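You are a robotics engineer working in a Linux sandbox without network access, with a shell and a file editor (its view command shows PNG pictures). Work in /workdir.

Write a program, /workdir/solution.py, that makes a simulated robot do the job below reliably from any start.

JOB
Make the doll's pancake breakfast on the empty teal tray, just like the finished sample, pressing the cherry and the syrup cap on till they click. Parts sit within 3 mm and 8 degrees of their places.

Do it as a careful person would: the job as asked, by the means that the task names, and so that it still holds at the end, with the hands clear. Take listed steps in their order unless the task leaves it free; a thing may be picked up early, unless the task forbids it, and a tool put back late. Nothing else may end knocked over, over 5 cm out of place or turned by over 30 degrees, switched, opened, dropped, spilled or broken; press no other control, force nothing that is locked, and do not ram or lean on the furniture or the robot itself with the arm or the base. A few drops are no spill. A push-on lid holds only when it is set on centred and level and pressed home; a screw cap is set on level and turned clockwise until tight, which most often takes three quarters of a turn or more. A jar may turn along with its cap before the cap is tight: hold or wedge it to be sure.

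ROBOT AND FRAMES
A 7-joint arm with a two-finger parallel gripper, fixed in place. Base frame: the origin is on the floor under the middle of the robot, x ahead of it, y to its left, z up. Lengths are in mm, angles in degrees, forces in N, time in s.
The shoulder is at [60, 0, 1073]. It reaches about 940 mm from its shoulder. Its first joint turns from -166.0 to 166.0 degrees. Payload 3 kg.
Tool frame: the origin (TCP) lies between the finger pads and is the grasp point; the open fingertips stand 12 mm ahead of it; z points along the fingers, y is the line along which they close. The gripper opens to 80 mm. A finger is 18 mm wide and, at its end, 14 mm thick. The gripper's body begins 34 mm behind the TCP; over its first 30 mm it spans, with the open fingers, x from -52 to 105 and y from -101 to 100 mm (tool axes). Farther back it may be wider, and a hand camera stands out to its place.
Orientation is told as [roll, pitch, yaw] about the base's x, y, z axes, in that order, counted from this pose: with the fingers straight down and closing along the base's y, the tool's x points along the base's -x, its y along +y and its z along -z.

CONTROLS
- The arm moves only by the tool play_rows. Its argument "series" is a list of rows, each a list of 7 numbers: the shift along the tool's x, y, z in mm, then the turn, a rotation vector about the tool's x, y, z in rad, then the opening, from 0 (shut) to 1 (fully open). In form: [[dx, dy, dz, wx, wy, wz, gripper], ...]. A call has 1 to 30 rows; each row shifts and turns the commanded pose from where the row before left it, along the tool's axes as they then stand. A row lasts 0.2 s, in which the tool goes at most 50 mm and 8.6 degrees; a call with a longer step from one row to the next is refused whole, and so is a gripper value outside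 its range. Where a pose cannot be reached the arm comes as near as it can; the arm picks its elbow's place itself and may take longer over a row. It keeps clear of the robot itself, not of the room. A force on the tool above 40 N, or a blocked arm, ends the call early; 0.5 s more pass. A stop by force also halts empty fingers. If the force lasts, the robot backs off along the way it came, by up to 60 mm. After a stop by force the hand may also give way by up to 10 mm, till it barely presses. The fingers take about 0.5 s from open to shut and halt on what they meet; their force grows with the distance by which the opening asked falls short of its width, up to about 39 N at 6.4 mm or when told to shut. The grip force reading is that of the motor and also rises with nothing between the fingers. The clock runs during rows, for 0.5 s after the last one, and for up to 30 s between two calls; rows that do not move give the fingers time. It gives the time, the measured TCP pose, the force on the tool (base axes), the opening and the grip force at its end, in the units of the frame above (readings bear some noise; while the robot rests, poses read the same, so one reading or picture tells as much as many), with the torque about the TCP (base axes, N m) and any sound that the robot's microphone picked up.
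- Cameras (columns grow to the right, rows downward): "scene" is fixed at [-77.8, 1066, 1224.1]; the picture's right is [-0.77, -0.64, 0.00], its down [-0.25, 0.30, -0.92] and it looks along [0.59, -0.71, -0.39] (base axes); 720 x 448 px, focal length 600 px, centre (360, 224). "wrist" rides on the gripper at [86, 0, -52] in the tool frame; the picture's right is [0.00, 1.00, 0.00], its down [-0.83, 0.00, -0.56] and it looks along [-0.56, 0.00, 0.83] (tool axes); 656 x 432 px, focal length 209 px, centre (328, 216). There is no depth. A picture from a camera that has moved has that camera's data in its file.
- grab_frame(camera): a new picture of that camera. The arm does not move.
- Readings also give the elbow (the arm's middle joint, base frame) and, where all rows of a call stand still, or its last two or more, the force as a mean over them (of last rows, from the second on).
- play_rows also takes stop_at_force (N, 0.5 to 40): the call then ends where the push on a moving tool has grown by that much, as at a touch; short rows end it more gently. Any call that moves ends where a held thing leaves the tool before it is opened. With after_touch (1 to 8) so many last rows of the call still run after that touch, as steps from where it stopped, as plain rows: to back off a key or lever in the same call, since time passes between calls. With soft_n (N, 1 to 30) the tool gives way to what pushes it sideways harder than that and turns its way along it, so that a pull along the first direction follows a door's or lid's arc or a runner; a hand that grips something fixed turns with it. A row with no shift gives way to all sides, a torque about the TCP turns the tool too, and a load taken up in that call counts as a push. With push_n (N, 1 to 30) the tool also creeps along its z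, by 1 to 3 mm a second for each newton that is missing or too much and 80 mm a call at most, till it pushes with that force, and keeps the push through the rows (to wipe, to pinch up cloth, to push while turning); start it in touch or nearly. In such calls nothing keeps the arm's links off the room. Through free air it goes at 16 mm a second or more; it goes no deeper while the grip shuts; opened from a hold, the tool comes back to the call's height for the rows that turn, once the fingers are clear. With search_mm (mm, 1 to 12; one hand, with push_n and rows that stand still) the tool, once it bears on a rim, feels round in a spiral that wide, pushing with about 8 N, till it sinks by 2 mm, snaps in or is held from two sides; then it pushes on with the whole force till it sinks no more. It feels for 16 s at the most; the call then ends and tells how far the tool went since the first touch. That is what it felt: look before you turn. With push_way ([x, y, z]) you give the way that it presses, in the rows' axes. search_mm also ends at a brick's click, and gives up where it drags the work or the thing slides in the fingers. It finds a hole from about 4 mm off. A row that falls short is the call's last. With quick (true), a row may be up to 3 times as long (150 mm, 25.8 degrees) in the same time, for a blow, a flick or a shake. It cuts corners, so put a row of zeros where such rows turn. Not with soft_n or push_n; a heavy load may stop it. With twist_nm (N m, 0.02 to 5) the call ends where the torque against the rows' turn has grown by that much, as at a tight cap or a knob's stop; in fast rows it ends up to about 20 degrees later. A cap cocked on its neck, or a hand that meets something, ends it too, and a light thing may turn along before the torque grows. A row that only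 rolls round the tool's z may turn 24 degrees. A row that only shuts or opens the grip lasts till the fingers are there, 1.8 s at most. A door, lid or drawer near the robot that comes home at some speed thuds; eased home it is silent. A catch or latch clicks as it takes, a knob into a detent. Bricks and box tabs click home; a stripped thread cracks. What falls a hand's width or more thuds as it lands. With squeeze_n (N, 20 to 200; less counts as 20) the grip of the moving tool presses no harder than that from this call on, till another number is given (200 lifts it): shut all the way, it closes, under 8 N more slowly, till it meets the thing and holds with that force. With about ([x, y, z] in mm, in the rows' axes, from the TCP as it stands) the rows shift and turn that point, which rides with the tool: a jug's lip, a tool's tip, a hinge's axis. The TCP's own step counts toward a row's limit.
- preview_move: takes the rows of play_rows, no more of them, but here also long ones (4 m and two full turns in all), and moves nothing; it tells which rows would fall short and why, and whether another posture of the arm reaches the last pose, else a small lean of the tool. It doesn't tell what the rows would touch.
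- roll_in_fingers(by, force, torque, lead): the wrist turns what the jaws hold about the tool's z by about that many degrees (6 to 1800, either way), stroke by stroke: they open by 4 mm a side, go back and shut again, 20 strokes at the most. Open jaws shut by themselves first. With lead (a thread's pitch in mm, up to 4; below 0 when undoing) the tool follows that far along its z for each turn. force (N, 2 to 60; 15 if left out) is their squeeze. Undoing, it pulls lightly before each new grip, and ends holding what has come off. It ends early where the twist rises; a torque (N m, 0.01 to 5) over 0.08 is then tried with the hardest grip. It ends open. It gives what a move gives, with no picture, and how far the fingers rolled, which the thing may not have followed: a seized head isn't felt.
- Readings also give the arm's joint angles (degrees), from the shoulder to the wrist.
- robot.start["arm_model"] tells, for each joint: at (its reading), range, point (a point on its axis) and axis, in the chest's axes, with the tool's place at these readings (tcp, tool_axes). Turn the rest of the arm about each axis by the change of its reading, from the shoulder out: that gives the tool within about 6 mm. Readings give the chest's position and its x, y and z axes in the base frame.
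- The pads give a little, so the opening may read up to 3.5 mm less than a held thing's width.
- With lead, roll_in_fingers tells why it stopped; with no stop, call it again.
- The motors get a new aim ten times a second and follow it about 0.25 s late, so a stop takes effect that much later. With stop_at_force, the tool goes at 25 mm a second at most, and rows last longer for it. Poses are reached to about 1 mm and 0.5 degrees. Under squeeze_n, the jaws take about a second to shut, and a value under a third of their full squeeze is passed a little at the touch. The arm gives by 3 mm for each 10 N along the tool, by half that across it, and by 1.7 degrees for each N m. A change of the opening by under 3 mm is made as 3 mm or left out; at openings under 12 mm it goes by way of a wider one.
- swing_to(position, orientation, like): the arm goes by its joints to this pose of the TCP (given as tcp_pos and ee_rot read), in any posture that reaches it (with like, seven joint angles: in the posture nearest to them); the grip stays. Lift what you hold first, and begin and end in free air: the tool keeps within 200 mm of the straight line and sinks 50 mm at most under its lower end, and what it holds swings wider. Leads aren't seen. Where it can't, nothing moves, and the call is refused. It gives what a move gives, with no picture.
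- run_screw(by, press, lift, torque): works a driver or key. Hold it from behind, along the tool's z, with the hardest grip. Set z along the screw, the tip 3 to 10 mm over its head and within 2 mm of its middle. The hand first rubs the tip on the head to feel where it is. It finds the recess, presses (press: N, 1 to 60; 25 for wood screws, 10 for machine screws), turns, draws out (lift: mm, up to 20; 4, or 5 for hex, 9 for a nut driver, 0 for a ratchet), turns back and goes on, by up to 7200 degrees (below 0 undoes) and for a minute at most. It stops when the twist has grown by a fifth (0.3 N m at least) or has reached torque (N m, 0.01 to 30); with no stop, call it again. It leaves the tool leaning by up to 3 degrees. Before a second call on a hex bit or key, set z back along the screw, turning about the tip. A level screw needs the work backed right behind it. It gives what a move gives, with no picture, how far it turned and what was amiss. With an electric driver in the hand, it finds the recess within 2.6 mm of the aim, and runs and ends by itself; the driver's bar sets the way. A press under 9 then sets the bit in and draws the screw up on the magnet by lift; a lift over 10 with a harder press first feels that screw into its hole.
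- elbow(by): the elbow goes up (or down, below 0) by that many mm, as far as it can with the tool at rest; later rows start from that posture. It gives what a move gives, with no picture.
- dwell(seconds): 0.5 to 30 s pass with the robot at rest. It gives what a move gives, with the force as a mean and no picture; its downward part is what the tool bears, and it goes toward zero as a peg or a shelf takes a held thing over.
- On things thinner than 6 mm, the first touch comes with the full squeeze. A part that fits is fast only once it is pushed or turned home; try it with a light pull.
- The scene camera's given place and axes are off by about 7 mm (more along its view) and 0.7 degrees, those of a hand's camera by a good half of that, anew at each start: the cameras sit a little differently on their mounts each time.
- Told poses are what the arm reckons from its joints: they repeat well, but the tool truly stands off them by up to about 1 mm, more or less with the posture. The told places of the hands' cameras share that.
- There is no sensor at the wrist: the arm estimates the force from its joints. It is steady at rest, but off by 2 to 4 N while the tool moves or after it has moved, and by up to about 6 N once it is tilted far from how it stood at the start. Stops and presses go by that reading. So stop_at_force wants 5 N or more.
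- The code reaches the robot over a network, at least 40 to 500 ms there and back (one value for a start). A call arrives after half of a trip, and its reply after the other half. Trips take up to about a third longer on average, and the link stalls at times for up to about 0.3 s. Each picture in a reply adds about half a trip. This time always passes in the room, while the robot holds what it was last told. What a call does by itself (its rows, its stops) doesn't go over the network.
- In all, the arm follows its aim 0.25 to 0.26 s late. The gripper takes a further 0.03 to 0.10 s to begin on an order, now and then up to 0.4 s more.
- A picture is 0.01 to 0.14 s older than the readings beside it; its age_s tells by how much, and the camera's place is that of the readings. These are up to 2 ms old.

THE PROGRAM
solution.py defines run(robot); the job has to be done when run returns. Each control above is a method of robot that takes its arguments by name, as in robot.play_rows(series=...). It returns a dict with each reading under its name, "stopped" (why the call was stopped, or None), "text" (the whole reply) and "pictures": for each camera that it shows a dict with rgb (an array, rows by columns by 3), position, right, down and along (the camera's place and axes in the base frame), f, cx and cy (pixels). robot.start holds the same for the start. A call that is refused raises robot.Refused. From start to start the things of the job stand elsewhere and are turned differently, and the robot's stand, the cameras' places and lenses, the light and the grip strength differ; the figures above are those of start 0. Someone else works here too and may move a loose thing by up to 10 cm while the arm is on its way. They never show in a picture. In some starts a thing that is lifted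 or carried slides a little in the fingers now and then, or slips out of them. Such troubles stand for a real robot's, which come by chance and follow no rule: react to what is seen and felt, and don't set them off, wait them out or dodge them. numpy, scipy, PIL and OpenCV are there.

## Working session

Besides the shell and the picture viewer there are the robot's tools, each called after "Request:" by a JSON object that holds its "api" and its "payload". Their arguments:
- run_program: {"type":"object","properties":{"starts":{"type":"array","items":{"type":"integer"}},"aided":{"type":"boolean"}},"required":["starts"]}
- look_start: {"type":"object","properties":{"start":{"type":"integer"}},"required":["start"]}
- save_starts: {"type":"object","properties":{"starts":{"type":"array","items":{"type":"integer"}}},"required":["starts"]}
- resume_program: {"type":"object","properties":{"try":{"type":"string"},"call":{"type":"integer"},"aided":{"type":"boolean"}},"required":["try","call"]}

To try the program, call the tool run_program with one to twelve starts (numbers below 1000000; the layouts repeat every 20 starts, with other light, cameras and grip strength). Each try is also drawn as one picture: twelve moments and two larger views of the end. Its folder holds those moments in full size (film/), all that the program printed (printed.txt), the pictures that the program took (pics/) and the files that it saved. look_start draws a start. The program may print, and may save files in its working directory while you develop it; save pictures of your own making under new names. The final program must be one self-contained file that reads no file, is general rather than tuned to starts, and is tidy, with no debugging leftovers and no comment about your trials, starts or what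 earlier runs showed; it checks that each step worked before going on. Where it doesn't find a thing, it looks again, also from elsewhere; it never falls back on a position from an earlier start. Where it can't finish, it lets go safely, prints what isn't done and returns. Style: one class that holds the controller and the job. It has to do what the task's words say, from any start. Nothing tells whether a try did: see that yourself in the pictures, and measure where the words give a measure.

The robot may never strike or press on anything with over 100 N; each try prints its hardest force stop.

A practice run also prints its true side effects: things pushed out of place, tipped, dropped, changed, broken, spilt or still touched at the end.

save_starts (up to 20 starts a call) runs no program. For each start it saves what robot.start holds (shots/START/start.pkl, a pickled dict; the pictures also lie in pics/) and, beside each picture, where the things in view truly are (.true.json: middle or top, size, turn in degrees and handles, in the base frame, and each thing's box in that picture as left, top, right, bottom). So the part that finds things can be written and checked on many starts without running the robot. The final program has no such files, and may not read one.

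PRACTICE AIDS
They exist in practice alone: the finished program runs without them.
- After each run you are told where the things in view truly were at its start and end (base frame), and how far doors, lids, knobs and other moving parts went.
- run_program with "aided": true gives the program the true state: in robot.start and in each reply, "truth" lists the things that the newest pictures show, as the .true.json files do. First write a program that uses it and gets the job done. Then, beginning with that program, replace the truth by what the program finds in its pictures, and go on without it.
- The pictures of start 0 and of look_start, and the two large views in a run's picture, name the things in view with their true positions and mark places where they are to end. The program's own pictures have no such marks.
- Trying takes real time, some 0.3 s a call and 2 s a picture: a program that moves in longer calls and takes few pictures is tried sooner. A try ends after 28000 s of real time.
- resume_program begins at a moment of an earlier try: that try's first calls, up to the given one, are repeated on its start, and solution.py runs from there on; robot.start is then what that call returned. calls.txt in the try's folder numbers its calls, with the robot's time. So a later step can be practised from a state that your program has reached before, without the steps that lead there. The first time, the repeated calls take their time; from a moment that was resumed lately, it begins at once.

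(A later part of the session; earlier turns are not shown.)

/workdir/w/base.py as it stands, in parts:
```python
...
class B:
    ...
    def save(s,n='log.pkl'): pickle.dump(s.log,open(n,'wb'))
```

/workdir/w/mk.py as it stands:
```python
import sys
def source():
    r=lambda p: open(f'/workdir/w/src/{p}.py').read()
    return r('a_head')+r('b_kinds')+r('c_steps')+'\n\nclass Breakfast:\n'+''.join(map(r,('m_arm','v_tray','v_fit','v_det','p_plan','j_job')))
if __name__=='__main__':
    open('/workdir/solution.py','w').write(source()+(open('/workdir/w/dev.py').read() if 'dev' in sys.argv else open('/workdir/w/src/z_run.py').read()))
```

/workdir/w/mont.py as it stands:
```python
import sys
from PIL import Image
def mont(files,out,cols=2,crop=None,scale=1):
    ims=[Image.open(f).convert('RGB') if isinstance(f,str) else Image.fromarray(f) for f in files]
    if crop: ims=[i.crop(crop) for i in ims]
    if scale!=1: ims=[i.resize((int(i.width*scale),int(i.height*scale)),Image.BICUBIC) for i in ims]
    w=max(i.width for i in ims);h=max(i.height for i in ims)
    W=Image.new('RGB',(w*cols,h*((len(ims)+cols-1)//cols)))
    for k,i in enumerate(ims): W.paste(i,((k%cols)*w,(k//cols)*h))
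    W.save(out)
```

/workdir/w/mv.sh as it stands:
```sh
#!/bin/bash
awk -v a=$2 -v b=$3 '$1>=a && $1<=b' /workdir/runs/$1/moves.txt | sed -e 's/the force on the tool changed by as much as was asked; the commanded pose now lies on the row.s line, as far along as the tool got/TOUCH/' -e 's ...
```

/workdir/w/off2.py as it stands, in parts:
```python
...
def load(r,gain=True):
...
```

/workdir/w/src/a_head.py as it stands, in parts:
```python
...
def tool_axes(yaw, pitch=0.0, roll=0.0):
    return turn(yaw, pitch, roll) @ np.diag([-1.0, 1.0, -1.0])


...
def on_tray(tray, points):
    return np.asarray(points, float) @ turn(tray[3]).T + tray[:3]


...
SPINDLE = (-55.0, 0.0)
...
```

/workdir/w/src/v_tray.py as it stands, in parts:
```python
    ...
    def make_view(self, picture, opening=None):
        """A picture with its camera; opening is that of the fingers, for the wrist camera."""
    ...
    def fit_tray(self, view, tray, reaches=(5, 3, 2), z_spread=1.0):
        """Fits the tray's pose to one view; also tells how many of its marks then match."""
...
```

```bash
cd /workdir/runs; ../w/mv.sh 017_start101 202 219; echo; ../w/mv.sh 017_start122 201 211; echo; ../w/mv.sh 017_start206 300 320; echo; ../w/mv.sh 017_start269 267 272; echo;  ../w/mv.sh 017_start311 268 273
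```

```text
202 11 5 430.1 [641.3,364.7,772.0] [0.1,-0.2,77.4] [-0.4,0.4,0.8] 61.7 0.1 q -1.6 stopped in row 10: TOUCH 
203 2 431.5 [641.3,365.0,773.1] [-0.1,0.2,76.9] [0.3,0.0,1.0] 61.7 0.1 q -2.1 
204 3 433.2 [641.3,364.9,773.0] [-0.1,0.2,76.9] [0.4,-0.1,0.9] 45.5 1.4 q -2.0 stopped in row 3: the held thing left the tool; the commanded pose is now the measured one 
205 3 435.5 [641.3,364.9,773.4] [-0.1,0.2,76.9] [0.4,0.0,1.1] 46.2 2.4 q -2.0 
207 8 439.5 [640.9,365.5,866.5] [-0.1,0.2,76.9] [0.0,-0.1,-0.2] 45.5 2.5 q -1.8 | large pancake [-3.9,-1.2,8.5] tilt 0 yaw 92.0
208 13 443.2 [376.7,583.9,866.4] [0.1,-0.2,126.4] [-0.6,-0.1,0.7] 45.5 2.4 q 11.9 | large pancake [-3.5,-0.5,8.4] tilt 0 yaw 141.0
210 4 445.7 [376.8,584.0,858.4] [0.1,-0.3,126.3] [0.0,0.5,1.3] 45.5 3.1 q 11.8 | large pancake [-2.8,-1.1,8.4] tilt 1 yaw 141.0
211 30 6.0 448.6 [376.9,583.9,850.4] [0.1,-0.3,126.3] [0.0,0.1,-0.8] 45.5 3.2 q 11.7 stopped in row 9: TOUCH | large pancake [-3.0,-1.1,7.4] tilt 1 yaw 141.0
212 30 6.0 450.3 [376.7,584.1,850.3] [0.0,0.0,126.3] [0.8,0.0,0.9] 45.5 2.7 q 11.6 stopped in row 4: TOUCH | large pancake [-2.8,-1.2,7.3] tilt 3 yaw 141.0
213 3 451.9 [376.7,584.1,853.8] [-0.1,0.0,126.3] [0.4,0.6,0.3] 45.5 3.0 q 11.7 | large pancake [-3.3,-0.3,6.8] tilt 3 yaw 141.0
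214 3 453.4 [376.4,585.5,858.9] [-0.1,0.0,126.3] [-0.1,-0.1,0.0] 45.5 2.8 q 11.9 | large pancake [-2.8,-0.3,6.9] tilt 3 yaw 141.0
215 30 6.0 456.4 [376.6,585.2,848.6] [0.0,0.0,126.3] [-0.2,0.0,1.7] 45.5 2.9 q 11.7 stopped in row 10: TOUCH | large pancake [-3.2,-0.4,5.6] tilt 5 yaw 141.0
216 29 6.0 458.4 [376.5,585.1,846.9] [0.0,0.0,126.3] [0.0,-0.3,0.8] 45.5 2.9 q 11.8 stopped in row 5: TOUCH | large pancake [-3.2,-0.5,3.9] tilt 7 yaw 141.0
217 28 6.0 460.3 [376.6,585.3,845.3] [0.0,0.0,126.3] [0.0,0.8,0.9] 45.5 3.1 q 11.8 stopped in row 5: TOUCH | large pancake [-3.1,-0.3,3.3] tilt 13 yaw 141.0
218 27 6.0 462.5 [376.9,585.5,837.2] [-0.1,0.0,126.3] [-0.5,0.5,0.7] 45.2 0.1 q 11.6 stopped in row 7: the held thing left the tool; the commanded pose is now the measured one | large pancake [-37.0,12.5,59.2] tilt 177 yaw -70.0
219 3 464.2 [376.7,585.5,837.2] [-0.1,0.0,126.3] [-0.6,0.4,0.8] 53.1 0.0 q 11.7 

201 11 5 365.4 [701.5,55.4,772.1] [-0.3,0.0,49.6] [-0.2,-1.2,1.1] 62.1 0.0 q -12.8 stopped in row 8: TOUCH 
202 2 366.5 [701.4,55.5,773.2] [0.2,-0.1,50.1] [-0.4,-0.8,-0.6] 62.1 0.0 q -12.5 
203 3 368.2 [701.4,55.5,773.1] [0.2,-0.1,50.1] [-0.3,-0.9,-0.6] 46.2 3.3 q -12.5 
205 8 371.5 [701.5,55.6,866.2] [0.2,-0.1,50.1] [-2.3,0.1,-1.6] 46.2 3.9 q -14.6 | large pancake [0.0,0.6,8.2] tilt 1 yaw -135.0
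206 15 375.2 [447.7,370.3,866.6] [0.0,-0.3,123.6] [-1.1,-2.2,0.0] 46.2 3.8 q 5.1 | large pancake [0.5,-0.1,8.6] tilt 0 yaw -61.0
208 4 377.0 [447.8,370.0,857.5] [0.0,0.2,123.5] [-0.8,-2.0,0.9] 46.2 3.4 q 4.7 | large pancake [0.1,-0.2,8.5] tilt 0 yaw -61.0
209 30 6.0 381.9 [448.9,370.0,826.1] [-0.2,0.2,123.5] [2.3,-0.5,2.7] 45.4 1.5 q 4.5 stopped in row 22: the held thing left the tool; the commanded pose is now the measured one | large pancake [-0.8,-0.6,2.1] tilt 11 yaw -65.0
210 14 6.0 385.3 [448.2,370.8,808.2] [-0.1,0.2,123.5] [1.5,-1.0,1.9] 45.6 0.8 q 4.3 | large pancake [0.3,-0.8,-1.8] tilt 11 yaw -68.0
211 3 386.8 [447.8,370.8,808.3] [0.0,-0.1,123.5] [-0.6,-2.0,0.4] 53.4 0.0 q 4.7 

300 4 6.0 549.3 [877.9,242.7,781.1] [0.1,30.0,-163.4] [0.5,-0.3,1.2] 47.6 0.1 q 21.6 
301 11 5 551.9 [877.9,242.9,775.2] [0.1,30.0,-163.4] [1.0,0.4,1.9] 47.6 0.1 q 21.5 stopped in row 10: TOUCH 
302 2 553.0 [877.9,242.7,776.5] [0.1,30.0,-163.4] [0.8,0.4,0.6] 47.6 0.1 q 21.5 
303 3 554.8 [878.1,242.3,775.2] [-0.3,29.9,-163.7] [0.4,0.0,0.7] 30.0 0.7 q 21.9 stopped in row 3: the held thing left the tool; the commanded pose is now the measured one 
304 3 555.8 [878.1,242.4,775.1] [-0.2,29.9,-163.6] [0.7,0.1,0.6] 29.6 0.4 q 21.8 stopped in row 3: the held thing left the tool; the commanded pose is now the measured one 
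305 3 557.1 [878.1,242.4,775.1] [-0.2,29.9,-163.6] [0.6,0.0,0.7] 37.1 0.0 q 21.8 
306 5 558.8 [878.0,242.3,880.5] [-0.2,29.9,-163.6] [0.1,1.3,-1.0] 37.1 0.0 q 24.9 
307 8 561.1 [828.0,195.6,880.4] [-0.2,40.1,161.5] [1.4,1.4,-0.8] 46.1 0.1 q -8.6 
309 4 562.9 [877.8,243.5,880.0] [0.0,39.9,161.7] [0.1,0.8,0.3] 46.1 0.0 q -2.7 
310 3 564.2 [878.4,242.9,828.7] [0.0,40.0,161.6] [1.1,1.0,-0.1] 46.1 0.1 q -4.1 
312 3 566.6 [879.0,242.3,789.5] [0.0,40.0,161.6] [0.7,0.9,0.7] 46.1 0.1 q -4.9 
313 4 6.0 568.1 [878.4,242.1,780.9] [0.0,39.9,161.6] [0.4,0.4,0.6] 46.1 0.1 q -5.0 
314 11 5 571.0 [878.6,242.7,775.4] [0.0,39.9,161.6] [0.0,0.2,1.5] 46.1 0.1 q -5.0 stopped in row 11: TOUCH 
315 2 572.1 [878.8,242.6,775.4] [0.0,39.9,161.6] [0.3,0.1,1.0] 46.1 0.0 q -5.0 
316 3 573.8 [878.6,242.6,775.9] [0.1,40.0,161.7] [0.3,0.3,-0.3] 30.0 0.6 q -5.1 stopped in row 3: the held thing left the tool; the commanded pose is now the measured one 
317 3 574.8 [878.6,242.3,776.1] [0.1,40.0,161.7] [0.5,0.3,-0.4] 29.6 2.8 q -5.1 stopped in row 3: the held thing left the tool; the commanded pose is now the measured one 
319 8 576.4 [878.5,242.1,794.3] [0.2,40.0,161.7] [1.1,0.8,0.6] 29.5 0.0 q -4.8 stopped in row 2: the held thing left the tool; the commanded pose is now the measured one | small pancake [-19.3,-1.1,23.3] tilt 0 yaw 37.0
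320 3 577.9 [878.5,242.1,794.3] [0.2,40.0,161.7] [1.1,0.8,0.4] 37.4 0.0 q -4.8 

267 11 5 535.8 [616.1,255.1,772.1] [0.1,0.0,69.6] [0.2,0.4,2.0] 54.4 0.1 q -7.7 stopped in row 10: TOUCH 
268 2 537.1 [615.9,254.8,773.2] [0.1,-0.1,69.6] [0.3,0.8,1.0] 54.4 0.1 q -7.7 
269 3 539.3 [615.9,254.9,773.2] [0.1,-0.1,69.6] [0.2,0.8,1.0] 38.5 4.3 q -7.7 
271 8 542.0 [614.5,254.2,849.5] [-0.1,-0.2,69.5] [-0.7,-1.3,0.6] 37.4 0.1 q -8.9 stopped in row 6: the held thing left the tool; the commanded pose is now the measured one | medium pancake [1.2,-0.7,79.5] tilt 0 yaw 43.0
272 3 543.7 [614.7,254.4,849.5] [-0.1,-0.3,69.5] [-0.7,-1.4,0.7] 45.7 0.1 q -8.9 

268 4 6.0 489.1 [565.2,114.7,777.7] [0.1,0.0,57.9] [-0.2,2.0,1.0] 53.3 0.1 q -19.0 
269 11 5 491.6 [565.2,114.8,772.2] [0.1,0.0,57.9] [0.0,2.0,0.8] 53.3 0.1 q -18.4 stopped in row 9: TOUCH 
270 2 492.7 [565.4,114.7,773.5] [0.1,0.0,57.9] [0.5,1.8,-0.1] 53.3 0.0 q -18.5 
271 3 494.2 [565.3,114.9,772.2] [0.1,0.0,57.5] [1.1,1.4,0.4] 37.7 0.7 q -18.5 stopped in row 3: the held thing left the tool; the commanded pose is now the measured one 
272 3 495.2 [565.4,114.9,772.4] [0.1,0.0,57.5] [1.0,1.6,0.2] 37.7 0.1 q -18.5 stopped in row 3: the held thing left the tool; the commanded pose is now the measured one 
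273 3 496.5 [565.3,114.9,772.5] [0.1,0.0,57.5] [1.1,1.6,0.2] 45.5 0.1 q -18.5 
```

```bash
cd /workdir; cat > solution.py <<'E'
import numpy as np
from PIL import Image
def run(robot):
    def show(o,tag=''):
        p=np.array(o['tcp_pos']); T=[t for t in o.get('truth',[]) if 'pancake' in t['name']]
        t=min(T,key=lambda t:np.linalg.norm(np.array(t['centre'])-p)) if T else None
        print(tag,o['tcp_pos'],o['ft_force'],o['gripper_width'],o['finger_force'],(o['stopped'] or '')[:45],t and (t['centre'],t['size'],t['tilt'],t['yaw']))
    show(robot.start)
    robot.grab_frame(camera='wrist')
    for w in (44,41,38,35,32,29,26,23):
        show(robot.play_rows(series=[[0,0,0,0,0,0,w/80]]*4,squeeze_n=25),w)
        show(robot.dwell(seconds=1),' dw')
        robot.grab_frame(camera='wrist')
    show(robot.play_rows(series=[[0,0,-5,0,0,0,w/80]]*6))
    robot.grab_frame(camera='wrist')
    show(robot.play_rows(series=[[0,0,5,0,0,0,w/80]]*6,stop_at_force=8))
    show(robot.play_rows(series=[[0,0,0,0,0,0,54/80]]*4))
    robot.grab_frame(camera='wrist')
E
```

```text
(no output)
```

Request:
{"api": "resume_program", "payload": {"try": "017_start311", "call": 270, "aided": true}}

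```text
start 311: the program ran to its end; ended at 527 s after 30 calls; force stops 0; side effects: none; picture: runs/018_start311/film.png
truly, at the start (base frame, mm): doll breakfast tray middle [348.0, 463.0, 799.0], turned -44.0 degrees; large foam pancake middle [288.0, 623.0, 764.0], turned 139.0 degrees; large foam pancake middle [481.0, 208.0, 764.0], turned 123.0 degrees; medium foam pancake middle [565.0, 114.0, 764.0], turned 150.0 degrees; medium foam pancake middle [129.0, 473.0, 764.0], turned 131.0 degrees; small foam pancake middle [495.0, 366.0, 764.0], turned -34.0 degrees; small foam pancake middle [439.0, 330.0, 764.0], turned 47.0 degrees; foam cream swirl middle [310.0, 265.0, 765.0], turned 119.0 degrees; toy strawberry middle [240.0, 383.0, 770.0], turned 165.0 degrees; toy strawberry middle [388.0, 285.0, 770.0], turned -93.0 degrees; toy strawberry middle [306.0, 373.0, 770.0], turned 36.0 degrees; doll egg cup middle [546.0, 187.0, 770.0], turned -125.0 degrees; toy egg middle [498.0, 276.0, 771.0], turned 168.0 degrees; toy juice tumbler middle [567.0, 321.0, 776.0], turned 103.0 degrees; toy syrup bottle middle [468.0, 134.0, 781.0], turned 126.0 degrees; toy cherry middle [196.0, 437.0, 768.0], turned 6.0 degrees
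truly, at the end (base frame, mm): doll breakfast tray middle [348.0, 463.0, 799.0], turned -44.0 degrees; large foam pancake middle [308.0, 502.0, 785.0], turned 164.0 degrees; large foam pancake middle [308.0, 502.0, 777.0], turned 180.0 degrees; medium foam pancake middle [565.0, 114.0, 764.0], turned 151.0 degrees; medium foam pancake middle [129.0, 473.0, 764.0], turned 131.0 degrees; small foam pancake middle [495.0, 366.0, 764.0], turned -34.0 degrees; small foam pancake middle [439.0, 330.0, 764.0], turned 47.0 degrees; foam cream swirl middle [310.0, 265.0, 765.0], turned 119.0 degrees; toy strawberry middle [378.0, 374.0, 781.0], turned 5.0 degrees; toy strawberry middle [325.0, 424.0, 781.0], turned 50.0 degrees; toy strawberry middle [352.0, 399.0, 781.0], turned -66.0 degrees; doll egg cup middle [385.0, 430.0, 779.0], turned -163.0 degrees; toy egg middle [384.0, 430.0, 791.0], turned 58.0 degrees; toy juice tumbler middle [435.0, 433.0, 785.0], turned 9.0 degrees; toy syrup bottle middle [386.0, 480.0, 790.0], turned -45.0 degrees; toy cherry middle [196.0, 437.0, 768.0], turned 6.0 degrees
 [565.4, 114.7, 773.7] [0.5, 1.8, -0.1] 53.3 0.1  ([565.0, 114.0, 764.0], [44.0, 44.0, 8.0], 0, 150.0)
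44 [565.4, 114.7, 773.6] [0.9, 2.4, -0.1] 43.7 1.1  ([565.0, 114.0, 764.0], [44.0, 44.0, 8.0], 0, 150.0)
 dw [565.4, 114.7, 773.6] [1.2, 2.4, -0.2] 43.7 1.0  ([565.0, 114.0, 764.0], [44.0, 44.0, 8.0], 0, 150.0)
41 [565.4, 114.7, 773.9] [1.0, 2.2, 0.8] 40.3 2.1 stopped in row 3: the held thing left the too ([565.0, 114.0, 764.0], [44.0, 44.0, 8.0], 0, 150.0)
 dw [565.4, 114.7, 773.9] [1.1, 2.4, 0.1] 40.3 2.9  ([565.0, 114.0, 764.0], [44.0, 44.0, 8.0], 0, 150.0)
38 [565.4, 114.7, 774.1] [1.0, 2.2, 0.1] 37.7 0.1 stopped in row 3: the held thing left the too ([565.0, 114.0, 764.0], [44.0, 44.0, 8.0], 0, 150.0)
 dw [565.4, 114.7, 774.1] [1.1, 2.5, 0.0] 38.9 3.9  ([565.0, 114.0, 764.0], [44.0, 44.0, 8.0], 0, 150.0)
35 [565.3, 114.7, 774.1] [1.2, 2.2, -0.1] 31.1 19.6 stopped in row 3: the held thing left the too ([565.0, 114.0, 764.0], [44.0, 44.0, 8.0], 0, 150.0)
 dw [565.4, 114.9, 774.0] [1.2, 2.2, 0.2] 36.6 6.8  ([565.0, 114.0, 764.0], [44.0, 44.0, 8.0], 0, 151.0)
32 [565.4, 115.0, 773.9] [1.4, 2.3, -0.2] 34.0 10.6  ([565.0, 114.0, 764.0], [44.0, 44.0, 8.0], 0, 151.0)
 dw [565.4, 115.0, 773.9] [1.1, 2.2, -0.1] 34.0 10.6  ([565.0, 114.0, 764.0], [44.0, 44.0, 8.0], 0, 151.0)
29 [565.4, 114.9, 773.9] [1.0, 2.3, -0.1] 31.8 17.4  ([565.0, 114.0, 764.0], [44.0, 44.0, 8.0], 0, 151.0)
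 dw [565.4, 114.9, 773.9] [1.0, 2.2, 0.0] 31.8 16.9  ([565.0, 114.0, 764.0], [44.0, 44.0, 8.0], 0, 151.0)
26 [565.4, 115.0, 773.9] [0.9, 2.2, 0.0] 30.3 22.3  ([565.0, 114.0, 764.0], [44.0, 44.0, 8.0], 0, 151.0)
 dw [565.4, 114.9, 773.9] [0.9, 2.1, 0.2] 30.3 22.6  ([565.0, 114.0, 764.0], [44.0, 44.0, 8.0], 0, 151.0)
23 [565.4, 115.0, 773.9] [1.2, 2.5, -0.2] 30.3 22.8  ([565.0, 114.0, 764.0], [44.0, 44.0, 8.0], 0, 151.0)
 dw [565.4, 115.0, 773.9] [1.0, 2.4, 0.2] 30.3 22.4  ([565.0, 114.0, 764.0], [44.0, 44.0, 8.0], 0, 151.0)
 [565.4, 114.5, 803.8] [0.0, 2.4, 0.8] 30.3 22.3  ([565.0, 114.0, 794.0], [44.0, 44.0, 8.0], 0, 151.0)
 [565.7, 115.0, 774.1] [0.7, 2.3, 0.7] 30.3 22.4  ([565.0, 114.0, 764.0], [44.0, 44.0, 8.0], 0, 151.0)
 [565.6, 115.0, 773.8] [0.6, 2.1, 0.9] 53.6 0.1  ([565.0, 114.0, 764.0], [44.0, 44.0, 8.0], 0, 151.0)
```

```bash
cd /workdir/runs/018_start311; ls pics; python - <<'E'
import glob,cv2,numpy as np
from PIL import Image
fs=sorted(glob.glob('pics/*wrist.png'))[-11:]
ims=[cv2.resize(np.array(Image.open(f).convert('RGB'))[235:355,248:408],None,fx=2.4,fy=2.4,interpolation=cv2.INTER_CUBIC) for f in fs]
ims.append(ims[-1]*0)
Image.fromarray(np.vstack([np.hstack(ims[i:i+4]) for i in (0,4,8)])).save('/workdir/w/a.png')
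E
cd ..; for r in 011* 015* 017*; do awk '/left the tool/ && $2>3' $r/moves.txt | cut -c1-100 | sed "s/^/$r /"; done
```

```text
310_wrist.json
310_wrist.png
313_wrist.json
313_wrist.png
316_wrist.json
316_wrist.png
319_wrist.json
319_wrist.png
322_wrist.json
322_wrist.png
325_wrist.json
325_wrist.png
328_wrist.json
328_wrist.png
332_wrist.json
332_wrist.png
335_wrist.json
335_wrist.png
337_wrist.json
337_wrist.png
340_wrist.json
340_wrist.png
017_start101 218 27 6.0 462.5 [376.9, 585.5, 837.2] [-0.1, 0.0, 126.3] [-0.5, 0.5, 0.7] 45.2 0.1 q 11.6  stopped 
017_start122 209 30 6.0 381.9 [448.9, 370.0, 826.1] [-0.2, 0.2, 123.5] [2.3, -0.5, 2.7] 45.4 1.5 q 4.5  stopped i
017_start206 319 8 None 576.4 [878.5, 242.1, 794.3] [0.2, 40.0, 161.7] [1.1, 0.8, 0.6] 29.5 0.0 q -4.8  stopped i
017_start269 271 8 None 542.0 [614.5, 254.2, 849.5] [-0.1, -0.2, 69.5] [-0.7, -1.3, 0.6] 37.4 0.1 q -8.9  stopped
```

View /workdir/w/a.png

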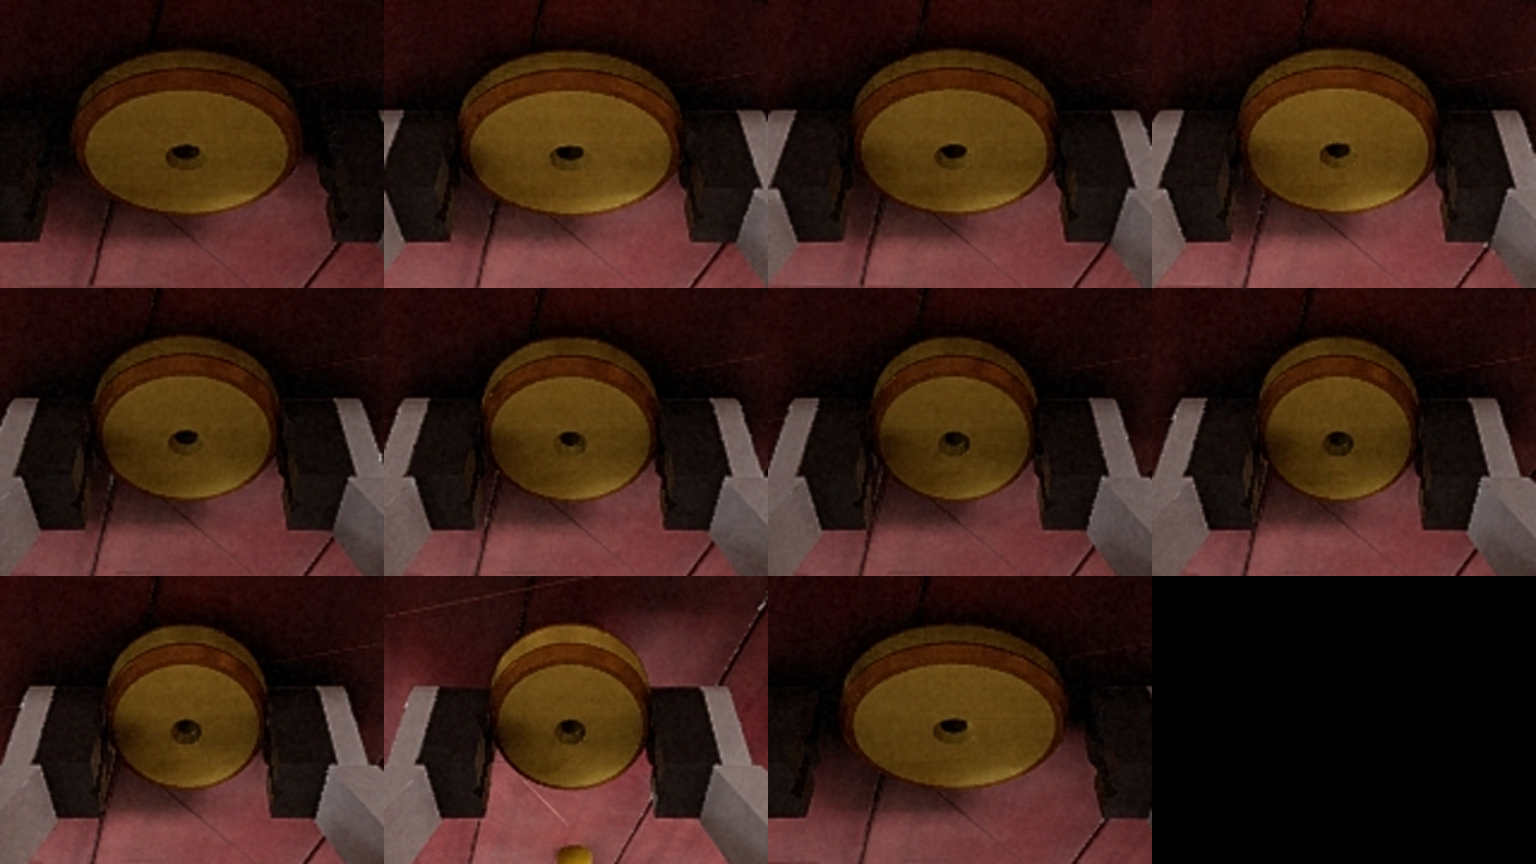

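```bash
cd /workdir; grep -A2 "hover step=medium" runs/017_start311/trace.txt | cut -c1-200; w/mv.sh 017_start311 283 292; cat > solution.py <<'E'
import numpy as np
def run(robot):
    def show(o,tag=''):
        p=np.array(o['tcp_pos']); T=[t for t in o.get('truth',[]) if 'medium' in t['name']]
        t=min(T,key=lambda t:np.linalg.norm(np.array(t['centre'])-p)) if T else None
        tr=[t['centre'] for t in o.get('truth',[]) if 'tray' in t['name']]
        print(tag,o['tcp_pos'],o['ft_force'],o['gripper_width'],o['finger_force'],(o['stopped'] or '')[:25],t and (t['centre'],t['tilt']),tr)
        return o
    def go(x,y,z,n=1,**k): return robot.play_rows(series=[[x/n,y/n,z/n,0,0,0,0]]*n+[[0]*7]*2,squeeze_n=20,**k)
    show(robot.start)
    show(go(0,0,0))
    z0=show(go(0,0,10,3))['tcp_pos'][2]
    for ax in (0,1):
      for d in (1,2,3,4,-1,-2,-3,-4):
        off=np.eye(2)[ax]*d
        go(*off,0,2)
        o=show(go(0,0,12,8,stop_at_force=6),(ax,d))
        go(0,0,o['tcp_pos'][2]-z0,3)
        o=go(*-off,0,2)
        go(0,0,o['tcp_pos'][2]-z0,1)
E
```

```text
[290 p76 t523] hover step=medium pancake plan={cost=-6.80 room=2.20 lift=5.00 attitude=(138.70,0)} tray=[-0.3,0.0,-0.2,0.0] marks=152 seen=([0.7,0.4,11.4],0.83) slide=-0.34
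[293 p76 t533] down left=4.08 clicked=False
[297 p77 t537] check off=[-0.7,-0.0,0.0] score=0.71 marks=148 clicked=False
--
[313 p81 t561] hover step=medium pancake plan={cost=-10.68 room=3.65 lift=0.00 attitude=(123.70,0)} tray=[-0.3,0.3,-0.1,-0.0] marks=151 seen=([1.5,0.3,10.2],0.77) slide=-0.54
[316 p81 t571] down left=0.14 clicked=False
[320 p82 t575] check off=[-1.0,0.2,0.0] score=0.88 marks=140 clicked=False
283 11 5 511.1 [565.2,114.3,772.4] [-0.1,0.2,87.9] [0.5,2.0,1.1] 53.6 0.0 q -15.5 stopped in row 9: TOUCH 
284 2 512.2 [564.6,114.8,773.4] [0.2,-0.2,87.4] [0.8,3.2,1.1] 53.6 0.0 q -15.2 
285 3 513.7 [564.8,114.6,773.5] [0.2,-0.2,87.4] [1.1,3.6,1.0] 37.0 2.8 q -15.2 stopped in row 3: the held thing left the tool; the commanded pose is now the measured one 
286 3 515.5 [565.0,114.4,773.6] [0.2,-0.2,87.4] [1.3,3.2,1.9] 32.9 16.0 q -15.2 
288 8 518.4 [564.6,114.0,867.0] [-0.2,0.1,87.9] [0.3,0.7,-0.5] 38.5 3.8 q -21.6 | medium pancake [-0.0,-0.4,10.0] tilt 1 yaw 152.0
289 17 522.6 [308.2,502.1,865.9] [-0.1,-0.1,138.6] [0.8,0.6,-0.1] 38.5 4.1 q -1.1 | medium pancake [-0.1,0.2,9.9] tilt 0 yaw -157.0
291 4 524.5 [307.4,501.6,858.6] [-0.1,-0.2,138.6] [1.6,1.6,1.2] 38.5 4.3 q -0.9 | medium pancake [-0.5,-0.0,9.6] tilt 0 yaw -157.0
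292 30 6.0 531.2 [308.0,501.7,813.6] [-0.1,-0.2,138.6] [-0.1,1.2,0.3] 38.5 4.0 q -0.3 | medium pancake [-0.2,-0.2,9.6] tilt 0 yaw -157.0
```

```bash
cd /workdir; sed -i 's/z0=show(go(0,0,10,3))/z0=show(go(0,0,0))/' solution.py
```

```text
(no output)
```

Request:
{"api": "resume_program", "payload": {"try": "017_start311", "call": 291, "aided": true}}

```text
start 311: the program ran to its end; ended at 660 s after 82 calls; force stops 0; side effects: bf pancake is still touched; picture: runs/019_start311/film.png
truly, at the start (base frame, mm): doll breakfast tray middle [348.0, 463.0, 799.0], turned -44.0 degrees; large foam pancake middle [288.0, 623.0, 764.0], turned 139.0 degrees; large foam pancake middle [481.0, 208.0, 764.0], turned 123.0 degrees; medium foam pancake middle [565.0, 114.0, 764.0], turned 150.0 degrees; medium foam pancake middle [129.0, 473.0, 764.0], turned 131.0 degrees; small foam pancake middle [495.0, 366.0, 764.0], turned -34.0 degrees; small foam pancake middle [439.0, 330.0, 764.0], turned 47.0 degrees; foam cream swirl middle [310.0, 265.0, 765.0], turned 119.0 degrees; toy strawberry middle [240.0, 383.0, 770.0], turned 165.0 degrees; toy strawberry middle [388.0, 285.0, 770.0], turned -93.0 degrees; toy strawberry middle [306.0, 373.0, 770.0], turned 36.0 degrees; doll egg cup middle [546.0, 187.0, 770.0], turned -125.0 degrees; toy egg middle [498.0, 276.0, 771.0], turned 168.0 degrees; toy juice tumbler middle [567.0, 321.0, 776.0], turned 103.0 degrees; toy syrup bottle middle [468.0, 134.0, 781.0], turned 126.0 degrees; toy cherry middle [196.0, 437.0, 768.0], turned 6.0 degrees
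truly, at the end (base frame, mm): doll breakfast tray middle [347.0, 463.0, 799.0], turned -44.0 degrees; large foam pancake middle [307.0, 501.0, 785.0], turned 164.0 degrees; large foam pancake middle [307.0, 502.0, 777.0], turned -180.0 degrees; medium foam pancake middle [307.0, 503.0, 850.0], turned -157.0 degrees; medium foam pancake middle [129.0, 473.0, 764.0], turned 131.0 degrees; small foam pancake middle [495.0, 366.0, 764.0], turned -34.0 degrees; small foam pancake middle [439.0, 330.0, 764.0], turned 47.0 degrees; foam cream swirl middle [310.0, 265.0, 765.0], turned 119.0 degrees; toy strawberry middle [378.0, 373.0, 781.0], turned 5.0 degrees; toy strawberry middle [325.0, 424.0, 781.0], turned 50.0 degrees; toy strawberry middle [351.0, 399.0, 781.0], turned -66.0 degrees; doll egg cup middle [384.0, 430.0, 779.0], turned -163.0 degrees; toy egg middle [384.0, 430.0, 791.0], turned 58.0 degrees; toy juice tumbler middle [434.0, 433.0, 785.0], turned 9.0 degrees; toy syrup bottle middle [386.0, 480.0, 790.0], turned -45.0 degrees; toy cherry middle [196.0, 437.0, 768.0], turned 6.0 degrees
 [307.6, 501.3, 859.0] [1.6, 1.6, 1.2] 38.5 3.4  ([307.0, 502.0, 849.0], 0) [[348.0, 463.0, 799.0]]
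 [307.7, 501.3, 859.0] [1.5, 1.7, 1.3] 32.2 17.4  ([307.0, 502.0, 849.0], 0) [[348.0, 463.0, 799.0]]
 [307.7, 501.3, 859.0] [1.5, 1.5, 1.2] 31.4 18.4  ([307.0, 502.0, 849.0], 0) [[348.0, 463.0, 799.0]]
(0, 1) [308.8, 500.9, 846.0] [-0.4, 0.3, 0.6] 31.4 18.0  ([308.0, 501.0, 836.0], 0) [[348.0, 463.0, 799.0]]
(0, 2) [309.0, 500.6, 848.4] [-1.5, 0.8, 3.9] 31.4 18.1  ([309.0, 501.0, 838.0], 0) [[348.0, 463.0, 799.0]]
(0, 3) [309.2, 500.5, 849.2] [-0.6, 0.7, 1.9] 31.4 18.1 stopped in row 10: the fo ([309.0, 501.0, 839.0], 0) [[348.0, 463.0, 799.0]]
(0, 4) [309.3, 500.4, 848.7] [-2.8, 2.3, 3.4] 31.4 18.1  ([309.0, 501.0, 839.0], 0) [[348.0, 463.0, 799.0]]
(0, -1) [307.2, 502.7, 851.2] [1.2, 1.2, 0.8] 31.4 18.3 stopped in row 7: the for ([307.0, 503.0, 841.0], 0) [[348.0, 463.0, 799.0]]
(0, -2) [305.8, 503.4, 852.3] [1.6, 2.1, 2.7] 31.4 18.2 stopped in row 6: the for ([306.0, 504.0, 843.0], 0) [[348.0, 463.0, 799.0]]
(0, -3) [304.4, 503.9, 852.4] [-1.0, 0.9, 2.3] 31.4 18.2 stopped in row 7: the for ([304.0, 504.0, 843.0], 0) [[348.0, 463.0, 799.0]]
(0, -4) [304.1, 504.3, 852.3] [0.4, 0.9, 0.4] 31.4 18.0 stopped in row 7: the for ([304.0, 505.0, 843.0], 1) [[348.0, 463.0, 799.0]]
(1, 1) [307.7, 501.7, 848.4] [2.3, 2.1, 4.4] 31.4 18.2  ([307.0, 502.0, 839.0], 1) [[348.0, 463.0, 799.0]]
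(1, 2) [307.7, 501.6, 849.0] [2.2, 2.7, 4.6] 31.4 17.8  ([307.0, 502.0, 839.0], 1) [[348.0, 463.0, 799.0]]
(1, 3) [304.9, 499.7, 852.2] [1.2, 0.8, 0.8] 31.4 17.8 stopped in row 6: the for ([305.0, 500.0, 843.0], 1) [[347.0, 463.0, 799.0]]
(1, 4) [304.4, 499.3, 852.2] [0.4, 1.7, 1.4] 31.4 18.5 stopped in row 6: the for ([304.0, 500.0, 843.0], 1) [[347.0, 463.0, 799.0]]
(1, -1) [307.4, 502.8, 851.4] [-1.0, 1.5, 1.2] 31.4 17.8 stopped in row 8: the for ([307.0, 503.0, 842.0], 1) [[347.0, 463.0, 799.0]]
(1, -2) [309.1, 503.7, 852.3] [0.7, 1.6, 2.8] 31.4 18.6 stopped in row 7: the for ([309.0, 504.0, 843.0], 1) [[347.0, 463.0, 799.0]]
(1, -3) [309.1, 503.8, 852.4] [0.0, 1.0, 1.4] 31.4 18.1 stopped in row 6: the for ([309.0, 504.0, 843.0], 1) [[347.0, 463.0, 799.0]]
(1, -4) [309.3, 505.2, 852.4] [0.4, 0.9, 0.5] 31.4 18.2 stopped in row 6: the for ([309.0, 506.0, 843.0], 1) [[347.0, 463.0, 799.0]]
```

```bash
cd /workdir; cat > solution.py <<'E'
import numpy as np, pickle
def run(robot):
    log=[]
    def show(o,tag=''):
        p=np.array(o['tcp_pos']); T=[t for t in o.get('truth',[]) if 'medium' in t['name']]
        t=min(T,key=lambda t:np.linalg.norm(np.array(t['centre'])-p)) if T else None
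        tr=[t['centre'] for t in o.get('truth',[]) if 'tray' in t['name']]
        print(tag,o['tcp_pos'],o['ft_force'],o['gripper_width'],o['finger_force'],(o['stopped'] or '')[:25],t and (t['centre'],t['tilt']),tr)
        log.append((tag,o['tcp_pos'],o['ee_rot'],o['gripper_width'],robot.grab_frame(camera='wrist')['pictures']['wrist']))
        return o
    def go(x,y,z,n=1,**k): return robot.play_rows(series=[[x/n,y/n,z/n,0,0,0,0]]*n+[[0]*7]*2,squeeze_n=20,**k)
    go(0,0,0); show(go(0,0,0))
    show(go(0,0,28,14))
    for d in ((5,0),(-10,0),(10,0),(-10,0),(6.5,0),(0,5),(0,-10),(0,10),(0,-10),(0,6.5)):
        show(go(*d,0,5),d)
    pickle.dump(log,open('x.pkl','wb'))
E
```

```text
(no output)
```

Request:
{"api": "resume_program", "payload": {"try": "017_start311", "call": 291, "aided": true}}

```text
start 311: the program ran to its end; ended at 556 s after 25 calls; force stops 0; side effects: bf pancake is still touched; picture: runs/020_start311/film.png
truly, at the start (base frame, mm): doll breakfast tray middle [348.0, 463.0, 799.0], turned -44.0 degrees; large foam pancake middle [288.0, 623.0, 764.0], turned 139.0 degrees; large foam pancake middle [481.0, 208.0, 764.0], turned 123.0 degrees; medium foam pancake middle [565.0, 114.0, 764.0], turned 150.0 degrees; medium foam pancake middle [129.0, 473.0, 764.0], turned 131.0 degrees; small foam pancake middle [495.0, 366.0, 764.0], turned -34.0 degrees; small foam pancake middle [439.0, 330.0, 764.0], turned 47.0 degrees; foam cream swirl middle [310.0, 265.0, 765.0], turned 119.0 degrees; toy strawberry middle [240.0, 383.0, 770.0], turned 165.0 degrees; toy strawberry middle [388.0, 285.0, 770.0], turned -93.0 degrees; toy strawberry middle [306.0, 373.0, 770.0], turned 36.0 degrees; doll egg cup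 middle [546.0, 187.0, 770.0], turned -125.0 degrees; toy egg middle [498.0, 276.0, 771.0], turned 168.0 degrees; toy juice tumbler middle [567.0, 321.0, 776.0], turned 103.0 degrees; toy syrup bottle middle [468.0, 134.0, 781.0], turned 126.0 degrees; toy cherry middle [196.0, 437.0, 768.0], turned 6.0 degrees
truly, at the end (base frame, mm): doll breakfast tray middle [348.0, 463.0, 799.0], turned -44.0 degrees; large foam pancake middle [308.0, 501.0, 785.0], turned 164.0 degrees; large foam pancake middle [308.0, 502.0, 777.0], turned -180.0 degrees; medium foam pancake middle [309.0, 501.0, 821.0], turned -157.0 degrees; medium foam pancake middle [129.0, 473.0, 764.0], turned 131.0 degrees; small foam pancake middle [495.0, 366.0, 764.0], turned -34.0 degrees; small foam pancake middle [439.0, 330.0, 764.0], turned 47.0 degrees; foam cream swirl middle [310.0, 265.0, 765.0], turned 119.0 degrees; toy strawberry middle [379.0, 373.0, 781.0], turned 5.0 degrees; toy strawberry middle [326.0, 424.0, 781.0], turned 50.0 degrees; toy strawberry middle [352.0, 399.0, 781.0], turned -66.0 degrees; doll egg cup middle [385.0, 431.0, 779.0], turned -164.0 degrees; toy egg middle [385.0, 431.0, 791.0], turned 58.0 degrees; toy juice tumbler middle [435.0, 433.0, 785.0], turned 9.0 degrees; toy syrup bottle middle [387.0, 481.0, 790.0], turned -45.0 degrees; toy cherry middle [196.0, 437.0, 768.0], turned 6.0 degrees
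 [307.7, 501.3, 859.0] [1.5, 1.5, 1.2] 31.4 18.4  ([307.0, 502.0, 849.0], 0) [[348.0, 463.0, 799.0]]
 [308.0, 501.6, 829.9] [-0.3, 0.4, 0.3] 42.9 22.5  ([308.0, 502.0, 820.0], 2) [[347.0, 463.0, 799.0]]
(5, 0) [309.6, 500.0, 830.6] [-4.3, 3.7, 1.6] 42.9 22.8  ([309.0, 500.0, 821.0], 2) [[348.0, 462.0, 799.0]]
(-10, 0) [306.3, 503.5, 831.3] [4.2, -2.9, 2.4] 42.9 22.8  ([306.0, 504.0, 822.0], 2) [[346.0, 465.0, 799.0]]
(10, 0) [309.0, 499.5, 830.8] [-3.1, 5.9, 1.3] 42.9 22.7  ([309.0, 500.0, 821.0], 2) [[348.0, 462.0, 799.0]]
(-10, 0) [306.3, 503.2, 831.5] [5.3, -2.6, 3.8] 42.9 22.5  ([306.0, 504.0, 822.0], 2) [[346.0, 465.0, 799.0]]
(6.5, 0) [307.4, 502.0, 830.5] [-1.4, 3.6, 1.3] 42.9 22.6  ([307.0, 502.0, 821.0], 2) [[346.0, 465.0, 799.0]]
(0, 5) [305.8, 498.5, 831.1] [3.3, 4.7, 1.0] 42.9 21.9  ([306.0, 499.0, 821.0], 2) [[346.0, 462.0, 799.0]]
(0, -10) [310.8, 503.3, 829.9] [-4.4, -0.3, 1.4] 42.9 22.4  ([310.0, 504.0, 820.0], 1) [[349.0, 465.0, 799.0]]
(0, 10) [306.6, 497.7, 831.4] [2.4, 5.7, 2.4] 42.9 22.4  ([306.0, 498.0, 822.0], 2) [[347.0, 461.0, 799.0]]
(0, -10) [310.3, 503.7, 830.2] [-2.0, -0.7, 1.5] 42.9 22.5  ([310.0, 504.0, 820.0], 1) [[349.0, 465.0, 799.0]]
(0, 6.5) [308.8, 500.7, 830.7] [2.1, 6.6, -0.1] 42.9 22.7  ([309.0, 501.0, 821.0], 2) [[348.0, 463.0, 799.0]]
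```

```bash
cd /workdir/w; cat > u11.py <<'E'
from off2 import *
b,V,d=load('017_start311')
for tag,p,rot,w,pic in pickle.load(open('../runs/020_start311/x.pkl','rb')):
    b.tcp=np.array(p); b.tool=tool_axes(*rot[::-1]); v=b.make_view(pic,w); v.rgb*=b.gain
    tray,m=b.fit_tray(v,b.tray,(8,5,3,2))
    print(tag,((on_tray(tray,(*SPINDLE,0))-b.tcp)@b.tool)[:2],tray-b.tray,m)
E
python u11.py
```

```text
 [-0.09 -0.18] [-0.34  0.41 -0.49 -0.03] 153
 [-0.77  0.2 ] [-0.43  0.39 -0.28  0.04] 111
(5, 0) [-1.85  0.12] [ 0.22 -0.29 -0.42  0.01] 113
(-10, 0) [-0.81  0.13] [-2.03  2.26 -0.35  0.  ] 111
(10, 0) [-1.67 -0.48] [ 0.21 -0.39 -0.2   0.11] 110
(-10, 0) [-0.76  0.04] [-1.92  2.01 -0.18  0.02] 115
(6.5, 0) [-2.37  0.02] [-2.21  2.05 -0.41  0.03] 114
(0, 5) [-1.7  -0.09] [-2.5  -1.03 -0.42  0.87] 114
(0, -10) [-1.82  0.46] [ 0.85  2.   -0.25 -0.56] 109
(0, 10) [-1.64 -0.35] [-1.39 -1.57 -0.35  1.02] 117
(0, -10) [-1.35  0.63] [ 0.61  1.98 -0.08 -0.53] 112
(0, 6.5) [-1.75 -0.46] [ 0.11  0.87 -0.11 -0.01] 114
```

```bash
cd /workdir/runs; grep -A4 "grasp kind=egg at" 017_start122/trace.txt | cut -c1-220; grep "| egg \[" 017_start122/moves.txt | cut -d' ' -f1 | tr '\n' ' '; n=$(grep -m1 "| egg \[" 017_start122/moves.txt | cut -d' ' -f1); ../w/mv.sh 017_start122 $((n-3)) $((n+9)); for s in 164 227 248; do echo == $s; n=$(grep -m1 "passed its limit" 017_start$s/moves.txt | cut -d' ' -f1); ../w/mv.sh 017_start$s $((n-3)) $((n+2)); done; echo; grep -B4 -A3 "tray had been" 017_start143/trace.txt | cut -c1-220;  for s in 164 227; do grep -B3 -A3 "not show clearly" 017_start$s/trace.txt | cut -c1-200; done; grep -B9 -A2 "wrong way" 017_start311/trace.txt | cut -c1-200
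```

```text
[170 p49 t314] grasp kind=egg at=[557.4,42.4,760.2] score=0.84 room=50.00 att=(49.86,0)
[177 p51 t326] near foot=[557.4,42.3,760.3] kind=egg scores=(1.00,1.00)
[182 p52 t333] picked yaw=None foot=[0.4,0.0,19.3] seen=([1.3,-0.5,17.1],0.80) w=13.90 f=23.60
[185 p53 t340] hover step=egg plan={cost=-6.99 room=2.33 lift=4.00 attitude=(-32.36,0)} tray=[0.3,-0.1,-0.3,-0.0] marks=96 seen=([-1.7,0.1,19.8],0.93) slide=0.49
[187 p53 t344] down left=4.00 clicked=False
183 184 186 187 180 5 6.0 331.3 [557.7,42.7,780.1] [-0.2,0.1,49.9] [-1.1,0.4,1.9] 25.7 0.1 q -10.9 
181 3 332.8 [557.8,42.6,779.6] [0.2,0.0,49.9] [-1.3,0.2,0.6] 13.9 23.6 q -10.6 
183 4 334.7 [557.8,42.2,822.4] [0.2,0.0,49.9] [-1.1,-0.6,-0.5] 13.9 23.5 q -13.2 | egg [0.0,-0.3,7.4] tilt 3 yaw -127.0
184 24 340.2 [525.0,297.2,822.7] [0.0,0.0,-32.0] [-0.9,-2.8,1.1] 13.9 23.5 q -23.4 | egg [0.4,0.7,7.7] tilt 3 yaw 151.0
186 4 342.0 [525.2,296.7,814.1] [0.0,0.0,-32.5] [-1.2,-1.3,2.8] 13.9 23.7 q -22.8 | egg [0.3,0.1,8.1] tilt 3 yaw 151.0
187 9 6.0 344.5 [525.1,297.4,803.2] [0.0,0.0,-32.5] [-1.4,-1.2,2.6] 13.9 23.5 q -21.8 | egg [0.4,0.5,7.2] tilt 3 yaw 151.0
188 3 345.9 [525.0,297.4,803.2] [0.0,0.0,-32.5] [-1.3,-1.3,2.6] 24.0 0.0 q -21.8 
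189 4 347.4 [525.3,297.1,823.0] [0.0,0.0,-32.5] [-1.3,-1.4,-1.7] 24.0 0.0 q -23.3 
190 3 348.7 [525.5,297.2,854.8] [0.0,0.0,-32.5] [-0.4,-0.8,-0.6] 24.0 0.1 q -25.5 
192 2 350.1 [525.2,297.1,880.5] [0.0,0.0,-32.5] [-1.1,-0.4,-0.2] 24.0 0.0 q -27.0 
== 164
415 3 739.9 [145.1,481.4,792.5] [0.1,-0.1,125.1] [1.9,1.9,1.4] 27.5 0.0 q 27.4 
416 6 6.0 741.8 [145.0,481.1,777.8] [0.1,-0.1,125.1] [2.2,1.6,1.2] 27.5 0.1 q 25.2 
417 12 5 743.9 [145.0,481.6,771.9] [0.1,-0.1,125.1] [1.8,0.4,-0.5] 27.5 0.0 q 24.4 stopped in row 8: the force on the tool passed its limit at 40 N 
418 2 745.0 [145.0,481.4,773.6] [0.1,-0.1,125.1] [2.4,0.3,-0.5] 27.5 0.0 q 24.7 
419 3 746.7 [144.9,481.5,773.5] [0.1,-0.1,125.1] [2.5,0.2,-0.4] 16.2 22.5 q 24.6 
== 227
202 3 355.4 [426.5,298.9,786.6] [0.0,0.1,84.4] [-0.2,-1.5,-0.1] 61.8 0.0 q -2.6 
203 4 6.0 356.8 [427.0,299.4,778.7] [0.0,0.0,83.9] [-0.9,-0.4,0.4] 61.8 0.1 q -2.4 
204 11 5 358.9 [427.1,299.7,772.2] [0.0,0.0,84.0] [-0.3,-0.5,2.0] 61.8 0.0 q -2.2 stopped in row 8: the force on the tool passed its limit at 40 N 
205 2 359.9 [427.0,299.6,773.1] [0.0,0.0,83.9] [-0.7,0.3,-0.1] 61.8 0.0 q -2.3 
206 3 361.4 [427.0,299.6,773.2] [0.0,0.0,83.9] [-0.5,0.5,0.1] 45.2 3.3 q -2.3 stopped in row 3: the held thing left the tool; the commanded pose is now the measured one 
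== 248
263 3 510.4 [274.3,416.8,786.4] [0.0,-0.2,107.8] [-0.6,-0.6,0.4] 54.3 0.1 q 12.4 
264 4 6.0 512.0 [274.0,417.7,778.2] [0.0,-0.2,107.9] [-1.0,-0.2,0.7] 54.3 0.2 q 11.6 
265 11 5 514.4 [273.8,418.0,772.9] [0.0,-0.1,107.9] [-1.1,-0.4,-0.2] 54.3 0.0 q 11.0 stopped in row 8: the force on the tool passed its limit at 40 N 
266 2 515.6 [274.2,417.9,773.5] [0.0,-0.2,107.9] [-1.0,0.0,-0.7] 54.3 0.0 q 11.2 
267 3 517.2 [274.2,417.9,773.4] [0.0,-0.2,107.9] [-1.4,0.0,-0.6] 37.5 0.2 q 11.2 stopped in row 3: the held thing left the tool; the commanded pose is now the measured one 

[61 p24 t139] grasp kind=tumbler at=[494.0,231.7,760.4] score=0.71 room=20.70 att=(73.11,0)
[67 p26 t146] near foot=[494.1,231.4,760.5] kind=tumbler scores=(0.69,0.98)
[72 p27 t155] picked yaw=None foot=[0.3,0.0,24.3] seen=([-0.9,-0.3,25.0],0.87) w=23.10 f=24.60
[76 p28 t162] hover step=tumbler plan={cost=-13.53 room=6.29 lift=0.00 attitude=(-15.05,0)} tray=[1.2,-0.9,-0.5,-0.1] marks=49 seen=([-1.8,-0.4,25.5],0.97) slide=-0.08
[79 p29 t168] trouble text=the tray had been moved
[87 p29 t188] grasp kind=tumbler at=[645.7,261.9,760.1] score=0.50 room=23.30 att=(39.11,0)
[93 p31 t196] near foot=[647.2,263.0,760.4] kind=tumbler scores=(0.73,0.98)
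[98 p32 t204] picked yaw=None foot=[0.5,-0.0,24.1] seen=([-0.9,-0.2,25.1],0.97) w=23.10 f=24.10
[37 p18 t64] labelfit n=10 e=(32.97,0.21) true=30.97
[37 p18 t64] grasp kind=syrup bottle at=[677.4,91.3,758.7] score=0.85 room=33.62 att=(18.41,0)
[44 p20 t104] near foot=[677.8,91.5,758.7] kind=syrup bottle scores=(0.83,-0.79)
[44 p20 t104] trouble text=the syrup bottle does not show clearly
[66 p30 t141] survey cpu=24.80 n=16 samples=([-339.7,17.8,0.4]) clutter=63 loose=((large pa,1.00,[-160,45]),(cream,0.99,[-91,-169]),(small pa,0.97,[172,19]),(large pa,0.95,[446,-111]),(medium p,0.93,[
[66 p30 t141] labelfit n=10 e=(31.97,0.55) true=30.97
[66 p30 t141] grasp kind=syrup bottle at=[716.6,134.2,758.7] score=0.86 room=14.33 att=(16.55,0)
[37 p18 t72] labelfit n=10 e=(7.95,0.10) true=8.95
[37 p18 t72] grasp kind=syrup bottle at=[636.0,84.4,760.4] score=0.81 room=14.74 att=(43.34,0)
[43 p20 t114] near foot=[635.9,84.5,760.4] kind=syrup bottle scores=(0.81,-0.71)
[43 p20 t114] trouble text=the syrup bottle does not show clearly
[45 p20 t118] labelfit n=2 e=(7.95,0.67) true=6.95
[45 p20 t118] grasp kind=syrup bottle at=[703.8,24.3,760.4] score=0.47 room=50.00 att=(42.17,0)
[51 p22 t124] near foot=[704.5,23.4,760.4] kind=syrup bottle scores=(0.79,0.85)
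[37 p18 t63] grasp kind=syrup bottle at=[468.0,134.6,760.0] score=0.76 room=26.96 att=(43.28,0)
[44 p20 t107] near foot=[467.8,134.3,760.0] kind=syrup bottle scores=(0.83,0.90)
[49 p21 t117] labelfit n=13 e=(-168.26,0.03) true=-169.26
[49 p21 t117] picked yaw=-124.98 foot=[0.4,-0.0,20.8] seen=([-1.6,0.1,22.3],0.80) w=21.10 f=23.40
[53 p22 t127] hover step=syrup bottle plan={cost=-5.68 room=6.65 lift=0.00 attitude=(230.02,0)} tray=[-0.6,-0.3,-0.1,-0.3] marks=103 seen=([0.0,-0.2,22.8],0.80) slide=1.29
[55 p22 t131] down left=1.21 clicked=False
[59 p23 t135] check off=[0.8,-1.0,-0.0] score=0.60 marks=142 clicked=False
[61 p24 t142] labelfit n=1 e=(10.74,0.85) true=10.74
[61 p24 t142] label error=10.74 shown=0.85
[61 p24 t142] trouble text=the bottle's label faces the wrong way
[63 p24 t145] labelfit n=1 e=(10.74,0.85) true=10.74
[63 p24 t145] grasp kind=syrup bottle at=[386.2,480.1,769.0] score=1.00 room=10.66 att=(220.81,0)
```

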